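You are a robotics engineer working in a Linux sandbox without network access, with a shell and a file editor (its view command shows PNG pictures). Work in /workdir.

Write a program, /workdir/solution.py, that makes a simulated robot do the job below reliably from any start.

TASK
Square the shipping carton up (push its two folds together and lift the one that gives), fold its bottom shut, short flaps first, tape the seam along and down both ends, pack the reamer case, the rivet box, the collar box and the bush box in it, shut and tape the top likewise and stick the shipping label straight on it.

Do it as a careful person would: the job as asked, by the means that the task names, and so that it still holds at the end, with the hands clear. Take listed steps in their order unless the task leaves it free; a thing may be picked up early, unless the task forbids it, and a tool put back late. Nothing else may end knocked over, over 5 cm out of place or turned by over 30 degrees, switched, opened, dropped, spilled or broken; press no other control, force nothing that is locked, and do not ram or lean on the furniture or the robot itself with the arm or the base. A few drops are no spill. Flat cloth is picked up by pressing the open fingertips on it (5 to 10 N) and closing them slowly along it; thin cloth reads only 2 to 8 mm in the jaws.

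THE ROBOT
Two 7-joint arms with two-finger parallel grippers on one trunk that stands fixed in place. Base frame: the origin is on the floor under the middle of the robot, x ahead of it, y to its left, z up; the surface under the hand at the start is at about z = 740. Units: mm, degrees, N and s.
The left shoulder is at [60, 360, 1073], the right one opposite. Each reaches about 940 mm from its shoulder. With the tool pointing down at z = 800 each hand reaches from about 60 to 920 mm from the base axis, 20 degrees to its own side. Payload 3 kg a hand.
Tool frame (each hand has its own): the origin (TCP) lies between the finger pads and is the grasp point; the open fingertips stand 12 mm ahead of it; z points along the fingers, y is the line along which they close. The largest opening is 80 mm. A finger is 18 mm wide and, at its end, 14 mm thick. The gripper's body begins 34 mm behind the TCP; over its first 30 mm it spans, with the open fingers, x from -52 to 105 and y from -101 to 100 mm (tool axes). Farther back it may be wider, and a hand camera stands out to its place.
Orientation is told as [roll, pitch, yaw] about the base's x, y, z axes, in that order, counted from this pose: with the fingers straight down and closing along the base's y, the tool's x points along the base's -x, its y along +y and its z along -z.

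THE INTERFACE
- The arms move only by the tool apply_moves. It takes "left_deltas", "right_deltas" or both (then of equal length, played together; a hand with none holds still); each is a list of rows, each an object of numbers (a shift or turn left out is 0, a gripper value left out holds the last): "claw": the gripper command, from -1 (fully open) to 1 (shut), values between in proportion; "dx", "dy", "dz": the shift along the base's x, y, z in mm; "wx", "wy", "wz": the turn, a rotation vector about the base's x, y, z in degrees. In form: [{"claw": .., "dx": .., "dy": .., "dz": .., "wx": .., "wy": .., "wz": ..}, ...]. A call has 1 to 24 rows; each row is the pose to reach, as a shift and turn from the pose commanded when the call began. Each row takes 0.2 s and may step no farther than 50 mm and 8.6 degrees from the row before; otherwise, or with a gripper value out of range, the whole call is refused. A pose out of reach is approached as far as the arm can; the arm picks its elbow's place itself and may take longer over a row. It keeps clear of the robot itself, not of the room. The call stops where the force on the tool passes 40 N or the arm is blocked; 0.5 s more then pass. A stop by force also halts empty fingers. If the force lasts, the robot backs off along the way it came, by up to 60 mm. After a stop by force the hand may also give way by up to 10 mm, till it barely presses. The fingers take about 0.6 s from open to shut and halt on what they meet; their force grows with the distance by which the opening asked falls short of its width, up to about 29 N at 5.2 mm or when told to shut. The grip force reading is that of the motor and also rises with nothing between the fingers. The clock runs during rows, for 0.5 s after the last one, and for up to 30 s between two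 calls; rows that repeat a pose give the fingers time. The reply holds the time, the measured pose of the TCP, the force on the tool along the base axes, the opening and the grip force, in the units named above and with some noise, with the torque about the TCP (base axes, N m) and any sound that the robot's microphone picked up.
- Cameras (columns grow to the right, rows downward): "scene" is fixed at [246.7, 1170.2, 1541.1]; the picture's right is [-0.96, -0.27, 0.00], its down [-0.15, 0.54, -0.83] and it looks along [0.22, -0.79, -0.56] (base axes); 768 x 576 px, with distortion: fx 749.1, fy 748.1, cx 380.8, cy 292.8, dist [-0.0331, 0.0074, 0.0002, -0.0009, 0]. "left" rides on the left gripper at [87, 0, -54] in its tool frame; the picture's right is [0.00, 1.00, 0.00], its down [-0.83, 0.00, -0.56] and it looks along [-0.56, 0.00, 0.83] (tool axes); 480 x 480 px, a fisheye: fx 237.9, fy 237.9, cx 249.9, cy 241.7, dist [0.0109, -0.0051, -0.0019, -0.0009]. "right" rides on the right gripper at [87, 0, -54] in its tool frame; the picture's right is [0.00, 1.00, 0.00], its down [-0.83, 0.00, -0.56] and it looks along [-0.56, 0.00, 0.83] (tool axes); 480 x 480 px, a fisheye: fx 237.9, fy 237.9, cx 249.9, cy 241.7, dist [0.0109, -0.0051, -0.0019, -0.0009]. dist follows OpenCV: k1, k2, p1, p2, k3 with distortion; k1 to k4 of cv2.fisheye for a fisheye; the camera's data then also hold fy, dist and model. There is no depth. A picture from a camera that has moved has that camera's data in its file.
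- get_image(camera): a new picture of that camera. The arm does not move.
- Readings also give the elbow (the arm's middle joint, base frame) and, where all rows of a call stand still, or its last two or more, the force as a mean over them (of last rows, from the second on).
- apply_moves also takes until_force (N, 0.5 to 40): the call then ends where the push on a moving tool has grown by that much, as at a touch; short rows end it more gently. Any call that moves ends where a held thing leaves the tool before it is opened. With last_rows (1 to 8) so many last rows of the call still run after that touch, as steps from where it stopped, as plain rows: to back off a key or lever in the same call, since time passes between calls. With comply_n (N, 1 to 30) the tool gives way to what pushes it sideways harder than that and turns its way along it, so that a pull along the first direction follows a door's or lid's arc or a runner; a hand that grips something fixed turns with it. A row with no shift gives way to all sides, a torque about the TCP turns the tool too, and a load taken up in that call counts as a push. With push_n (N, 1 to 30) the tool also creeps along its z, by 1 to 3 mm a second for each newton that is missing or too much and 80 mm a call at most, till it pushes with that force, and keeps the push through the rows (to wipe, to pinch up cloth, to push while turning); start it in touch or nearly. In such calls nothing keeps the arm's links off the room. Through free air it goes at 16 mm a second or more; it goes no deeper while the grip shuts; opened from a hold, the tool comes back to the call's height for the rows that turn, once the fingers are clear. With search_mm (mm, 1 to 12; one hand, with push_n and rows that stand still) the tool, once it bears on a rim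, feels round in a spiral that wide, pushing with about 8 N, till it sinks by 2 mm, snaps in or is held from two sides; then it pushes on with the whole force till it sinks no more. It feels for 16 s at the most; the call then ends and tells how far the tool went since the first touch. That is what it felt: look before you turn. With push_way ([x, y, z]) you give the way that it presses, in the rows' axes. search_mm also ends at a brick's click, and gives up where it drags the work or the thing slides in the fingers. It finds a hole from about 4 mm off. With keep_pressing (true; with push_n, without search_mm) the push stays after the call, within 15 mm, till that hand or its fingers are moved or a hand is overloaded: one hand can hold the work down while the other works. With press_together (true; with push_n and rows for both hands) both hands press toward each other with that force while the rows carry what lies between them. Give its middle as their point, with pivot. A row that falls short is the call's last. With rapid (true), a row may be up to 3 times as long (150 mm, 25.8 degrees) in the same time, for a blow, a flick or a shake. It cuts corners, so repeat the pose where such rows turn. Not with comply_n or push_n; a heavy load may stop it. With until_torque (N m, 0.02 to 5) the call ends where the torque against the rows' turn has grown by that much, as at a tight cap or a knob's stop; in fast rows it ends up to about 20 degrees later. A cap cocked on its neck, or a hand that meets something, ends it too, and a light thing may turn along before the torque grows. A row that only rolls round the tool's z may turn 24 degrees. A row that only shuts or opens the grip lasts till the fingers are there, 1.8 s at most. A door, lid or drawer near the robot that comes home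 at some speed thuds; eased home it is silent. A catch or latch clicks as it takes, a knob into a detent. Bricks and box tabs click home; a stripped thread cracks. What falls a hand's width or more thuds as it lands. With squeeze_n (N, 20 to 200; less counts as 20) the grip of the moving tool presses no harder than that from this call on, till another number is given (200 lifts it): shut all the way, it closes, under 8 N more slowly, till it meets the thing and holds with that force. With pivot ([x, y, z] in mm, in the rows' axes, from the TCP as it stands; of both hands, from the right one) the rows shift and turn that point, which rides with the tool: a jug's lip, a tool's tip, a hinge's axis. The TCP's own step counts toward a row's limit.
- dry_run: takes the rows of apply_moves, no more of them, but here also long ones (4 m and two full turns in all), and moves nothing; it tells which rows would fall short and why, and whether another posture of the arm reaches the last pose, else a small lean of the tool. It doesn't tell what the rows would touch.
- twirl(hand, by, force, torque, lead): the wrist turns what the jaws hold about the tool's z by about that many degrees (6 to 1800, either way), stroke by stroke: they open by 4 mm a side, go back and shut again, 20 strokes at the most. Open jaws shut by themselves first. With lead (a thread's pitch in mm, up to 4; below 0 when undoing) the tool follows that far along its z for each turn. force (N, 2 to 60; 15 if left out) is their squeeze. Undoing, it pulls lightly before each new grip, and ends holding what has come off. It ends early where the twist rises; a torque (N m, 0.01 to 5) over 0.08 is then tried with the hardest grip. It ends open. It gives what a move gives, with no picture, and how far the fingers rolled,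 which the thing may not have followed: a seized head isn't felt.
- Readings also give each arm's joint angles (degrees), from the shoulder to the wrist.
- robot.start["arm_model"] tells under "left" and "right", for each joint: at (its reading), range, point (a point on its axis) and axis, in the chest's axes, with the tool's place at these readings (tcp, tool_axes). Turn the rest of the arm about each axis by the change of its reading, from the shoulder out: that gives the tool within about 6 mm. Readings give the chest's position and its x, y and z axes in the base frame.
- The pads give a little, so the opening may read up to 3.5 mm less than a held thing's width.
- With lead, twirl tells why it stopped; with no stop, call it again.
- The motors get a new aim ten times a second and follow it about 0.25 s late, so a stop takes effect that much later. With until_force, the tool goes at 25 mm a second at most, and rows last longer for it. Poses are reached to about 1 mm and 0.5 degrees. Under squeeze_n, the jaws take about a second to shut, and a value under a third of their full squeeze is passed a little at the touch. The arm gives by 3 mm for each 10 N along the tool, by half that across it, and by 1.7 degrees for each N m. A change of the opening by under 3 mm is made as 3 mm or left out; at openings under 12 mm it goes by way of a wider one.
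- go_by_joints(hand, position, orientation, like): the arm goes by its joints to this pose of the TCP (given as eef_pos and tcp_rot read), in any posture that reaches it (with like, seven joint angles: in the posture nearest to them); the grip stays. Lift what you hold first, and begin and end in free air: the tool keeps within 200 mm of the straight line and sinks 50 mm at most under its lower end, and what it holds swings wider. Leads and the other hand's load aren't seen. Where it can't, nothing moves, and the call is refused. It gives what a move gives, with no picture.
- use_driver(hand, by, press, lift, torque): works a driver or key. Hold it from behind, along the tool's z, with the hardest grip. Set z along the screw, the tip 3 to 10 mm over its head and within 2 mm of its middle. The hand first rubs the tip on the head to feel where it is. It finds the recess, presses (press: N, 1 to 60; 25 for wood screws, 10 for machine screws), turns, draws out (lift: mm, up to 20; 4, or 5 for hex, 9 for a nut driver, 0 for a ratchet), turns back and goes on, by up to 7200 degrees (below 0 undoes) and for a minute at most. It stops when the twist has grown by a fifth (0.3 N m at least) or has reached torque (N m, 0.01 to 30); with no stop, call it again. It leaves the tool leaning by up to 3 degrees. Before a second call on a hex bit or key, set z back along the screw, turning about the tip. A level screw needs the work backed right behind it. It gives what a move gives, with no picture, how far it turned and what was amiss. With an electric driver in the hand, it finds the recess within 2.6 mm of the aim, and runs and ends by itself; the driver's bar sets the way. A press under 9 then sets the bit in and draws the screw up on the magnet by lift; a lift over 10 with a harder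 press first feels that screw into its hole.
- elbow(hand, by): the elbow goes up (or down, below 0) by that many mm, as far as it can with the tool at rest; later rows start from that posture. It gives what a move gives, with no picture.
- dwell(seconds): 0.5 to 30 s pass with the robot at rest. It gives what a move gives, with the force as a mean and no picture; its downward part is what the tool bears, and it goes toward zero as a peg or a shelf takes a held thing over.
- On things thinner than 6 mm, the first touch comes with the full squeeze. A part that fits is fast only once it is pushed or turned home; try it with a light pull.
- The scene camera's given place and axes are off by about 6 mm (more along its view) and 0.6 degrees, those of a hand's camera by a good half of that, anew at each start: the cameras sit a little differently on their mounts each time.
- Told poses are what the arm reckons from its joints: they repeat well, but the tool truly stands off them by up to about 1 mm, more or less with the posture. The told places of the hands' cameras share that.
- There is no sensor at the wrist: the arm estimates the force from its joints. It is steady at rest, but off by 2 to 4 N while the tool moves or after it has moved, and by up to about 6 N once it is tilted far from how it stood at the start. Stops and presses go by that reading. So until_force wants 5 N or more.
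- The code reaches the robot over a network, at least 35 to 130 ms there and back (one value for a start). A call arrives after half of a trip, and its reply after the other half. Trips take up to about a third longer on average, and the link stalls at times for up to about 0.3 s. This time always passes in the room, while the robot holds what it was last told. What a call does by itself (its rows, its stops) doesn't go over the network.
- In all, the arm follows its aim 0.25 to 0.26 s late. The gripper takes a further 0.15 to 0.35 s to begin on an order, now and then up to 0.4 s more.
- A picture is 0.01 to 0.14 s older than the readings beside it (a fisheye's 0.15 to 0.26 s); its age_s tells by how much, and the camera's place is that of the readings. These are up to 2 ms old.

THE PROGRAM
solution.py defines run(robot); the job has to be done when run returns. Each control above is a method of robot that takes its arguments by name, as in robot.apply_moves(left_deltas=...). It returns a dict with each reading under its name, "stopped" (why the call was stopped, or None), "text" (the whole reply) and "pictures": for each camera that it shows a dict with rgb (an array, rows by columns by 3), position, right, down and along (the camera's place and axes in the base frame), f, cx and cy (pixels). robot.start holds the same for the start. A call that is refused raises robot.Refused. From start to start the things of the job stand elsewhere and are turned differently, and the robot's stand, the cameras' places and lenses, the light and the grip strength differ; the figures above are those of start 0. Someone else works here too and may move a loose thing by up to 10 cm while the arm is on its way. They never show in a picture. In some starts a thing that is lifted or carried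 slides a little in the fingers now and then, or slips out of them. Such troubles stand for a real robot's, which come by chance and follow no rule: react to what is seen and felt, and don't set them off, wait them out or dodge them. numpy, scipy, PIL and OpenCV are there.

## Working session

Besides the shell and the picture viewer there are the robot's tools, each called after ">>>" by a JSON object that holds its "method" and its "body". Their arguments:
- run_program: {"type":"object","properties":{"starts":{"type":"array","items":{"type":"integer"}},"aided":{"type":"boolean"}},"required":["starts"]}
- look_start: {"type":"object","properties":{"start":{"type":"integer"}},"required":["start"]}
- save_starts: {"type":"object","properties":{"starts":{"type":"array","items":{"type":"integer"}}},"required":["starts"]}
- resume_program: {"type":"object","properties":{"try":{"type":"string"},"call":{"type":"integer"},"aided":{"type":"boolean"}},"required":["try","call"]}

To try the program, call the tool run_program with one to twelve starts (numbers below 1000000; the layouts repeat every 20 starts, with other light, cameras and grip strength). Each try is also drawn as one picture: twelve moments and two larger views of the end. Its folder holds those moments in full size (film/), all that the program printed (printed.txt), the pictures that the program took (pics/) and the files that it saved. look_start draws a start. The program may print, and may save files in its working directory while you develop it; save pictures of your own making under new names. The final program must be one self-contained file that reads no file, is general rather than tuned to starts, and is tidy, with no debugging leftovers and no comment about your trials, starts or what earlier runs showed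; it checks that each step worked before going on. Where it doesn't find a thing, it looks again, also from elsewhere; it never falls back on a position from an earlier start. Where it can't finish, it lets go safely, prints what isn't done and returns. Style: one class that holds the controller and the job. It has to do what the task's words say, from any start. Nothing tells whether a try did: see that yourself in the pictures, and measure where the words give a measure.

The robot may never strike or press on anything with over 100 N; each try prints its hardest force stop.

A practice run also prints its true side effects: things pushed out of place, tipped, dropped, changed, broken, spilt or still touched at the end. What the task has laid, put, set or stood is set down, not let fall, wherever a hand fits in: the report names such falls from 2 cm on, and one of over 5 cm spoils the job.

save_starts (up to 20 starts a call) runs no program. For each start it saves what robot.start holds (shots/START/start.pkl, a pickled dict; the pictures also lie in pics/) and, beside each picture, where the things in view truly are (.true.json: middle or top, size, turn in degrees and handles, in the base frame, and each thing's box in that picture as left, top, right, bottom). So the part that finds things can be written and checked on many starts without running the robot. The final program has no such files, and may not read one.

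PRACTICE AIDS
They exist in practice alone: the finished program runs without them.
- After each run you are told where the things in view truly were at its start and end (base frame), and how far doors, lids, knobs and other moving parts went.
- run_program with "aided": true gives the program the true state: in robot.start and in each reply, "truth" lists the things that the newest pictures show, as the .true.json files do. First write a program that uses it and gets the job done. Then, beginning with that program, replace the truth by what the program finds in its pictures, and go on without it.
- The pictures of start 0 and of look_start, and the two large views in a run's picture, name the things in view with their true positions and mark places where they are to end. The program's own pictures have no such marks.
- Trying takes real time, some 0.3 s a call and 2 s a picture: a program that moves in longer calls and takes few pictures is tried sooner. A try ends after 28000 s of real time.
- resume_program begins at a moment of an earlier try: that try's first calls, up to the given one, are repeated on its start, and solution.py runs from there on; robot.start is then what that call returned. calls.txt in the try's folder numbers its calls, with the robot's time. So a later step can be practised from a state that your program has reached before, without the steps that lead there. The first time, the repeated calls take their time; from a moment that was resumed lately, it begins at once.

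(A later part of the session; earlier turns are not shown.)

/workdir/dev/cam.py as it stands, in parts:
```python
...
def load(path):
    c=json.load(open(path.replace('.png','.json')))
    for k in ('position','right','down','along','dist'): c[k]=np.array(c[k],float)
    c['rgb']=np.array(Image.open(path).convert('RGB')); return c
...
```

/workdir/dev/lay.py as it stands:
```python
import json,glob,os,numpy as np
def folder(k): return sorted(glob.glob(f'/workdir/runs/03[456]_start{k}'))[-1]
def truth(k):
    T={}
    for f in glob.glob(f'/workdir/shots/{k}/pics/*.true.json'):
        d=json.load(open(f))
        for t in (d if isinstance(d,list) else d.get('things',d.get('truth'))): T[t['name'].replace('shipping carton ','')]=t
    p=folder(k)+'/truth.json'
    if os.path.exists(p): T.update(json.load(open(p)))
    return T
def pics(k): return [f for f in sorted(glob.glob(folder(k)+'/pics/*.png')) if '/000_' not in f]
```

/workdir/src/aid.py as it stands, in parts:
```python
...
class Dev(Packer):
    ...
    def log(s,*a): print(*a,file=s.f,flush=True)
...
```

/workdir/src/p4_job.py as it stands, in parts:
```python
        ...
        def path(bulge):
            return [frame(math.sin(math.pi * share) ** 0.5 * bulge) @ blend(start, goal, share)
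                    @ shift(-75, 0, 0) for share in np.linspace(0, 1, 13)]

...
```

View /tmp/m.png

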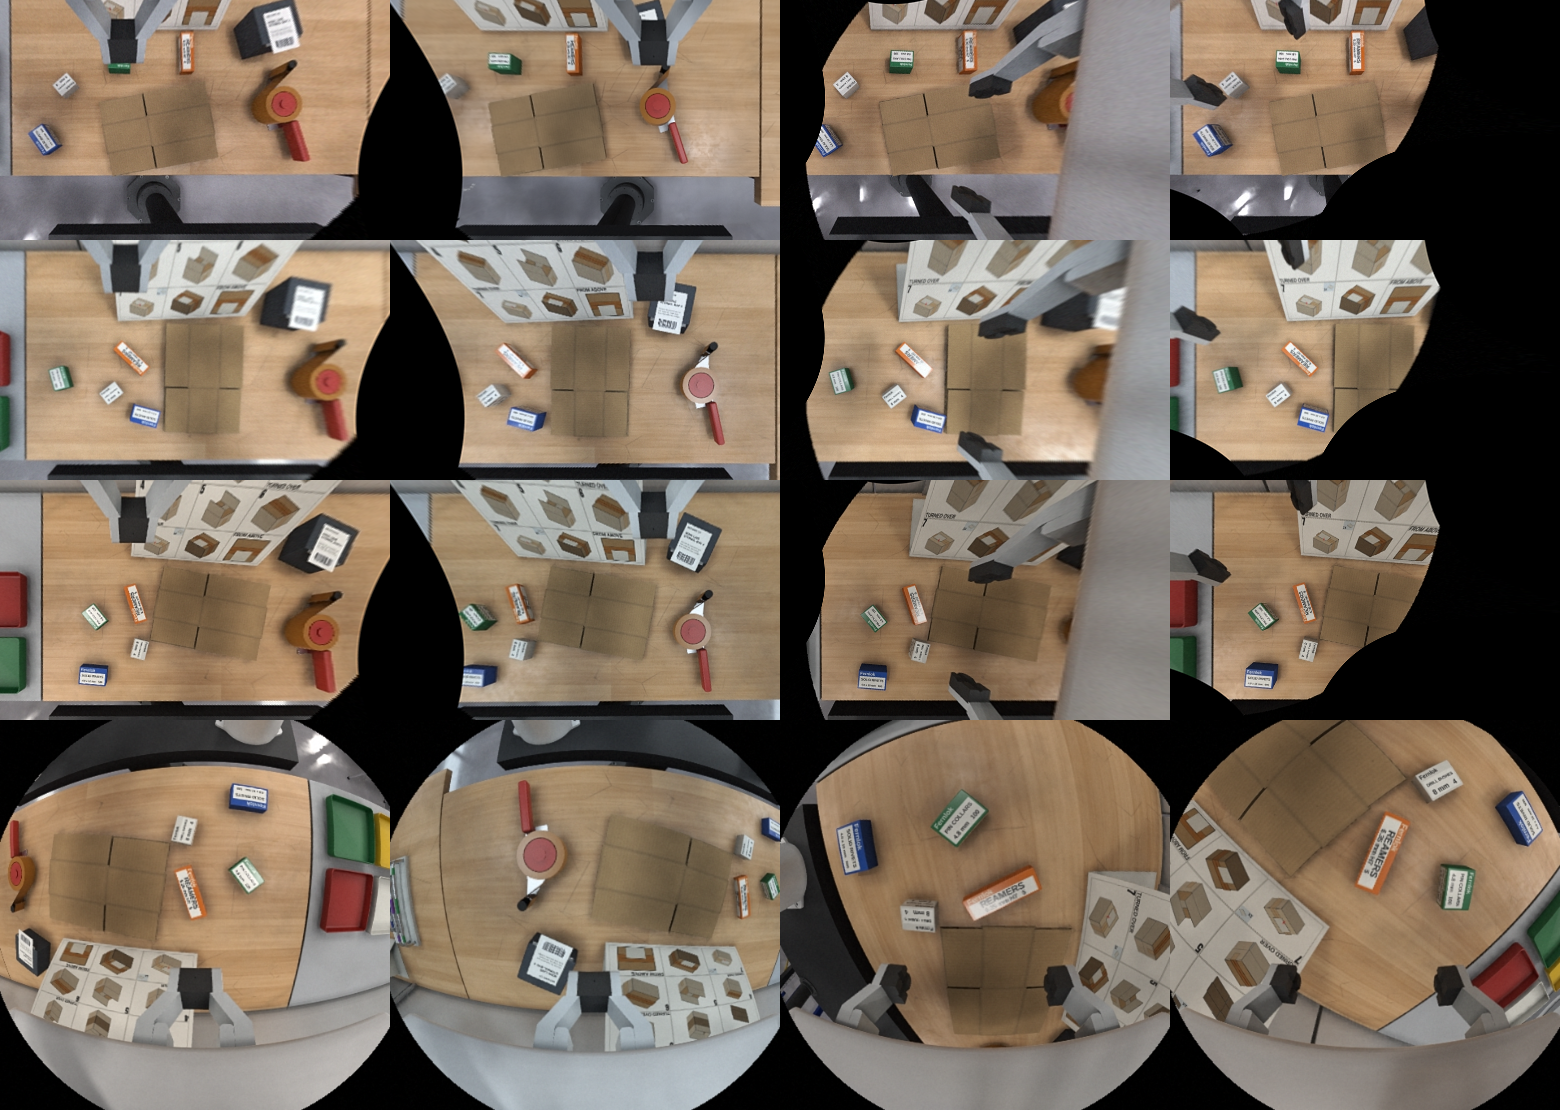

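```bash
cd /workdir; python3 - <<'EOF'
import sys; sys.path.insert(0,'dev')
import cv2,numpy as np
from cam import *
from lay import *
F=[pics(13)[0],pics(8)[1],pics(5)[8],'runs/043_start16/pics/219_left.png','runs/039_start16/pics/143_left.png']
cols=[]
for f in F:
    c=load(f); im=cv2.GaussianBlur(c['rgb'].astype(np.float32),(0,0),1.0)+4; l=np.log(im)
    u=l[...,0]-l[...,1]; v=l[...,1]-l[...,2]
    w=(u>0.1)&(u<0.5)&(v>.1)&(v<.7)&(im[...,1]>90); u0,v0=np.median(u[w]),np.median(v[w]); print(u0,v0,np.median(im[w],0))
    g=lambda a,s: cv2.cvtColor(np.clip(128+a*s,0,255).astype(np.uint8),cv2.COLOR_GRAY2RGB)
    cols.append(np.vstack([cv2.resize(x,(312,312),interpolation=cv2.INTER_AREA) for x in(c['rgb'],g(u-u0,900),g(v-v0,400),g((u-u0)-0.6*(v-v0),1200))]))
Image.fromarray(np.hstack(cols)).save('/tmp/m.png')
EOF
```

```text
0.21962976 0.29267025 [175.47388  140.51761  104.746155]
0.15229034 0.20736742 [177.54602 151.77422 123.18874]
0.23955488 0.29256392 [168.44025  132.54044   99.794106]
0.18837261 0.2752533 [139.25336  115.4377    87.855286]
0.21260881 0.29116392 [155.86522  125.40231   93.764854]
```

View /tmp/m.png

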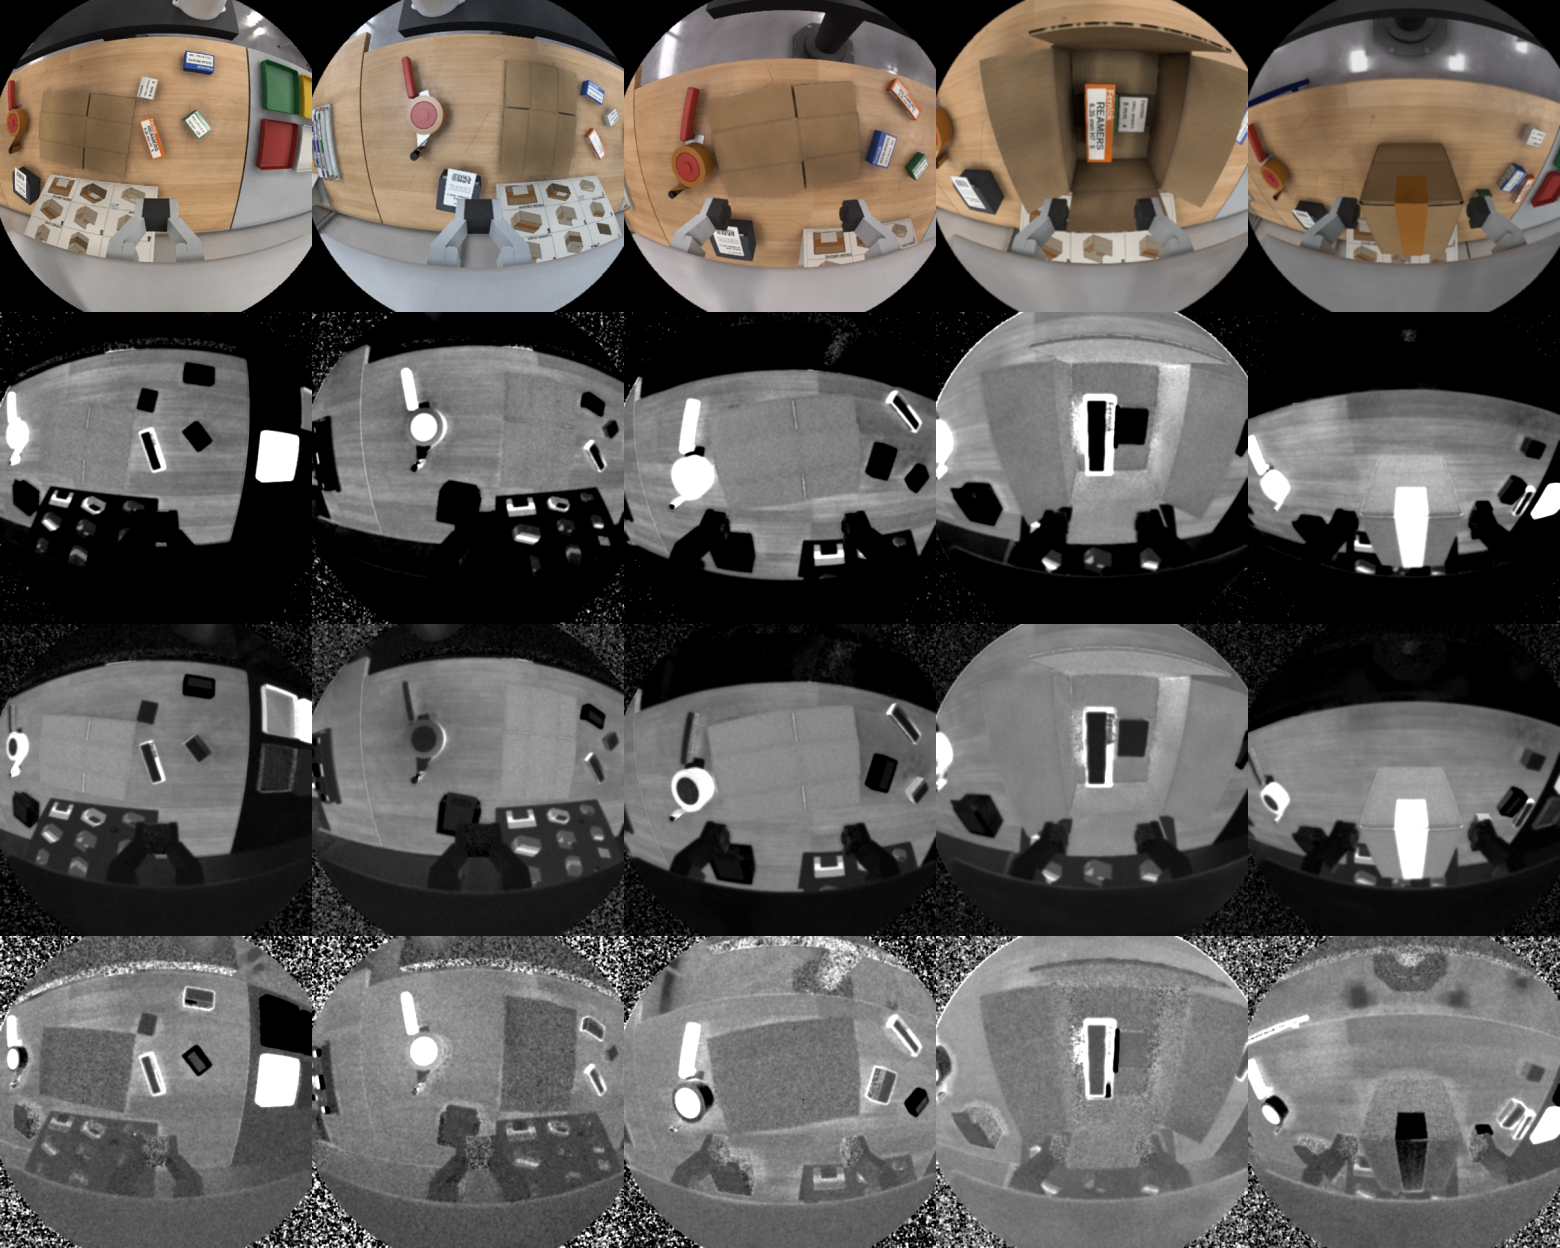

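```bash
cd /workdir/src; ls -la; cat mk; cat p1_head.py p2_motion.py
```

```text
total 84
drwxr-xr-x 2 agent agent  4096 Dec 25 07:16 .
drwxr-xr-x 9 agent agent  4096 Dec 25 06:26 ..
-rw-r--r-- 1 agent agent  5238 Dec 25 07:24 aid.py
-rw-r--r-- 1 agent agent 18113 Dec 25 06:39 lay.py
-rwxr-xr-x 1 agent agent   124 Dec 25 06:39 mk
-rw-r--r-- 1 agent agent  3539 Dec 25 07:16 p1_head.py
-rw-r--r-- 1 agent agent  5889 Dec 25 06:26 p2_motion.py
-rw-r--r-- 1 agent agent 25123 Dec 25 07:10 p4_job.py
-rw-r--r-- 1 agent agent  1176 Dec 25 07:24 t.py
#!/bin/bash
cd /workdir/src; cat p[1-4]*.py lay.py aid.py ${1:-t.py} > ../solution.py; python3 -m py_compile ../solution.py
"""Make up a shipping carton, pack four boxes in it, tape it shut and label it.

Poses are 4 x 4 matrices in the base frame (mm, degrees). The frame of the standing carton
lies in the middle of its walls, with x along the seam, away from the robot, and z up.
"""
import math

import cv2
import numpy as np
from scipy.optimize import least_squares
from scipy.spatial.transform import Rotation

X, Y, Z = np.eye(3)
TABLE = 740.0
DOWN = np.diag([-1.0, 1.0, -1.0])
HANDS = ("left", "right")
SIDE = {"left": 1, "right": -1}


def sin(degrees):
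    return math.sin(math.radians(degrees))


def cos(degrees):
    return math.cos(math.radians(degrees))


def wrap(angle, period=360.0, middle=0.0):
    return (angle - middle + period / 2) % period - period / 2 + middle


def rot(axis, degrees):
    return Rotation.from_rotvec(np.asarray(axis, float) * degrees, degrees=True).as_matrix()


def frame(origin=(0, 0, 0), axes=np.eye(3)):
    pose = np.eye(4)
    pose[:3, :3], pose[:3, 3] = axes, origin
    return pose


def level(x, y, z, yaw=0.0):
    return frame((x, y, z), rot(Z, yaw))


def shift(x, y, z):
    return frame((x, y, z))


def turn(axis, degrees):
    return frame(axes=rot(axis, degrees))


def place(pose, points):
    return np.asarray(points, float) @ pose[:3, :3].T + pose[:3, 3]


def yaw_of(pose):
    return math.degrees(math.atan2(pose[1, 0], pose[0, 0]))


def tool(point, along, x):
    """Tool pose with the TCP at point, the fingers along a direction and the camera toward x."""
    z, x = np.asarray(along, float), np.asarray(x, float)
    return frame(point, np.stack([x, np.cross(z, x), z], 1))


def leaning(outward, lean, tip):
    """Tool that leans outward, camera on that side, with its fingertips' inner edge at tip."""
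    outward = np.asarray(outward, float)
    x, z = outward * cos(lean) - Z * sin(lean), -outward * sin(lean) - Z * cos(lean)
    return tool(np.asarray(tip, float) - 12 * z - 9 * x, z, x)


def gap(start, end):
    """Shift and rotation vector from one pose to another."""
    turning = Rotation.from_matrix(end[:3, :3] @ start[:3, :3].T).as_rotvec(degrees=True)
    return end[:3, 3] - start[:3, 3], turning


def apart(start, end):
    return tuple(np.linalg.norm(part) for part in gap(start, end))


def blend(start, end, share):
    step, turning = gap(start, end)
    return frame(start[:3, 3] + share * step, rot(turning, share) @ start[:3, :3])


def raised(poses, height):
    return [shift(0, 0, height) @ pose for pose in poses]


def rectangle(pose, x0, x1, y0, y1):
    return place(pose, [(x0, y0, 0), (x1, y0, 0), (x1, y1, 0), (x0, y1, 0)])


BOXES = {
    "rivet box": (85, 55, 36),
    "collar box": (70, 50, 36),
    "bush box": (60, 45, 34),
    "reamer case": (125, 40, 24),
}
PACKED = {  # grip on the box; place of the TCP, side of the camera and pitch in the carton's frame
    "bush box": ((0, 17), (0, 14, 1), -Y, 6),
    "collar box": ((0, 17), (0, -14, 1), Y, 6),
    "reamer case": ((1, 0), (8, -27, 31), -X, 0),
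    "rivet box": ((1, -6), (8, 27, 36), -X, 0),
}
ON_FLAPS = TABLE + 126  # height of the carton's frame while it stands on its open flaps
ON_BOTTOM = TABLE + 53  # and while it stands on its closed bottom
HAND_CORNERS = [(x, y, z) for x, half, z in ((-20, 101, -34), (20, 101, -34), (105, 15, -48), (-52, 15, -46))
                for y in (-half, half)]
GUN_GRIP = tool((53, 0, 0), -Z, -X)  # in the gun's frame: mid-handle, x toward the roll
ROLLER = np.array([236.0, -34.0, 0.0])


class Trouble(Exception):
    """A step did not work."""


class Packer:
    def __init__(self, robot):
        self.robot = robot
        self.now = robot.start
        self.aim = {hand: self.pose(hand) for hand in HANDS}
        self.sounds = ""
        self.mount = {hand: np.eye(4) for hand in HANDS}
        self.boxes = {}
        self.gun = self.label = self.carton = self.spot = None
        self.near_edge = self.left_edge = self.leaflet = None
        self.gun_in_hand = False

    # ---------------------------------------------------------------- moving

    def call(self, name, **arguments):
        reply = getattr(self.robot, name)(**arguments)
        if "left_eef_pos" in reply:
            self.now = reply
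        self.sounds += f" {reply.get('heard') or ''}"
        return reply

    def pose(self, hand):
        turned = Rotation.from_euler("xyz", self.now[hand + "_tcp_rot"], degrees=True)
        return frame(self.now[hand + "_eef_pos"], turned.as_matrix() @ DOWN)

    def force(self, hand):
        return np.array(self.now[hand + "_ft_force"])

    def opening(self, hand):
        return self.now[hand + "_opening"]

    def move(self, left=None, right=None, opening=None, mm=40, deg=8, hold=0, **options):
        """Lead the hands through poses, in step. True if an until_force touch ended the move."""
        paths = {hand: [path] if isinstance(path, np.ndarray) else list(path)
                 for hand, path in zip(HANDS, (left, right)) if path is not None}
        rows, last = [], {hand: self.aim[hand] for hand in paths}
        for index in range(max(map(len, paths.values()))):
            goal = {hand: path[min(index, len(path) - 1)] for hand, path in paths.items()}
            sizes = [apart(last[hand], goal[hand]) for hand in paths]
            count = max(1, math.ceil(max(max(far / mm, angle / deg) for far, angle in sizes) - 1e-6))
            rows += [{hand: blend(last[hand], goal[hand], (k + 1) / count) for hand in paths}
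                     for k in range(count)]
            last = goal
        rows += [last] * hold
        for first in range(0, len(rows), 24):
            if self.play(rows[first:first + 24], opening, options):
                return True
        return False

    def play(self, rows, opening, options):
        deltas = {}
        for hand in rows[0]:
            claw = {} if opening is None else {"claw": 1 - opening / 40}
            steps = [np.concatenate(gap(self.aim[hand], row[hand])).tolist() for row in rows]
            deltas[hand + "_deltas"] = [dict(zip(("dx", "dy", "dz", "wx", "wy", "wz"), step), **claw)
                                        for step in steps]
        reply = self.call("apply_moves", **deltas, **options)
        short = False
        for hand, goal in rows[-1].items():
            far, angle = apart(goal, self.pose(hand))
            give = 6 + 0.6 * np.linalg.norm(self.force(hand))
            short |= "out of reach" in reply["text"] and (far > give or angle > give)
        for hand, goal in rows[-1].items():
            self.aim[hand] = self.pose(hand) if short or reply["stopped"] else goal
        if reply["stopped"] and "until_force" in options:
            return True
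        if short or reply["stopped"]:
            raise Trouble(reply["stopped"] or "a pose is out of reach")
        return False

    def both(self, pairs, **options):
        left, right = zip(*pairs)
        return self.move(left, right, **options)

    def one(self, hand, path, **options):
        return self.move(**{hand: path}, **options)

    def grip(self, hand, opening, hold=2):
        self.one(hand, self.aim[hand], opening=opening, hold=hold)
        return self.opening(hand)

    @staticmethod
    def heading(hand, pose):
        """Yaw of a tool, counted within the travel of that hand's last joint."""
        camera = pose[:2, 0] - pose[:2, 2] * pose[2, 0] / min(pose[2, 2], -0.3)
        return wrap(math.degrees(math.atan2(-camera[1], -camera[0])), 360, -55 * SIDE[hand])

    @staticmethod
    def stretch(hand, pose):
        """Distance from the shoulder to the wrist for a tool pose."""
        return np.linalg.norm(place(pose, (0, 0, -207)) - (60, 360 * SIDE[hand], 1073))

    def route(self, hand, goal, height):
        """Up to a height, across to above the goal, turning the way that the wrist can, and down."""
        start = self.aim[hand]
        above = [shift(0, 0, max(0, height - pose[2, 3])) @ pose for pose in (start, goal)]
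        first, second = self.heading(hand, start), self.heading(hand, goal)
        middle = blend(*above, 0.5)
        if abs(first - second) > 140:
            middle[:3, :3] = rot(Z, (first + second) / 2) @ DOWN
        while self.stretch(hand, middle) < 300:
            middle[0, 3] += 10
        return [above[0], middle, above[1], goal]

    def travel(self, left=None, right=None, height=1010, **options):
        goals = {hand: goal for hand, goal in zip(HANDS, (left, right)) if goal is not None}
        self.move(**{hand: self.route(hand, goal, height) for hand, goal in goals.items()},
                  **{"mm": 48, "deg": 8.4, **options})

    def aside(self, hand, yaw=0):
        """Waiting pose of a hand beside the working spot; yaw counts toward camera outward."""
        middle = 0 if self.spot is None else self.spot[1]
        return frame((480, middle + 340 * SIDE[hand], 1060), rot(Z, -yaw * SIDE[hand]) @ DOWN)

    def stand_by(self, hands=HANDS, yaw=0, **options):
        """Take hands to their waiting poses, with the elbows up."""
        self.travel(**{hand: self.aside(hand, yaw) for hand in hands}, **options)
        for hand in hands:
            joints = self.now[hand + "_joint angles"]
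            if max(abs(joints[2]), abs(joints[4])) > 35:
                self.call("go_by_joints", hand=hand, position=self.aim[hand][:3, 3].tolist(),
                          orientation=[0, 0, -yaw * SIDE[hand]], like=[0, 0, 0, 130, 0, 50, -yaw])
```

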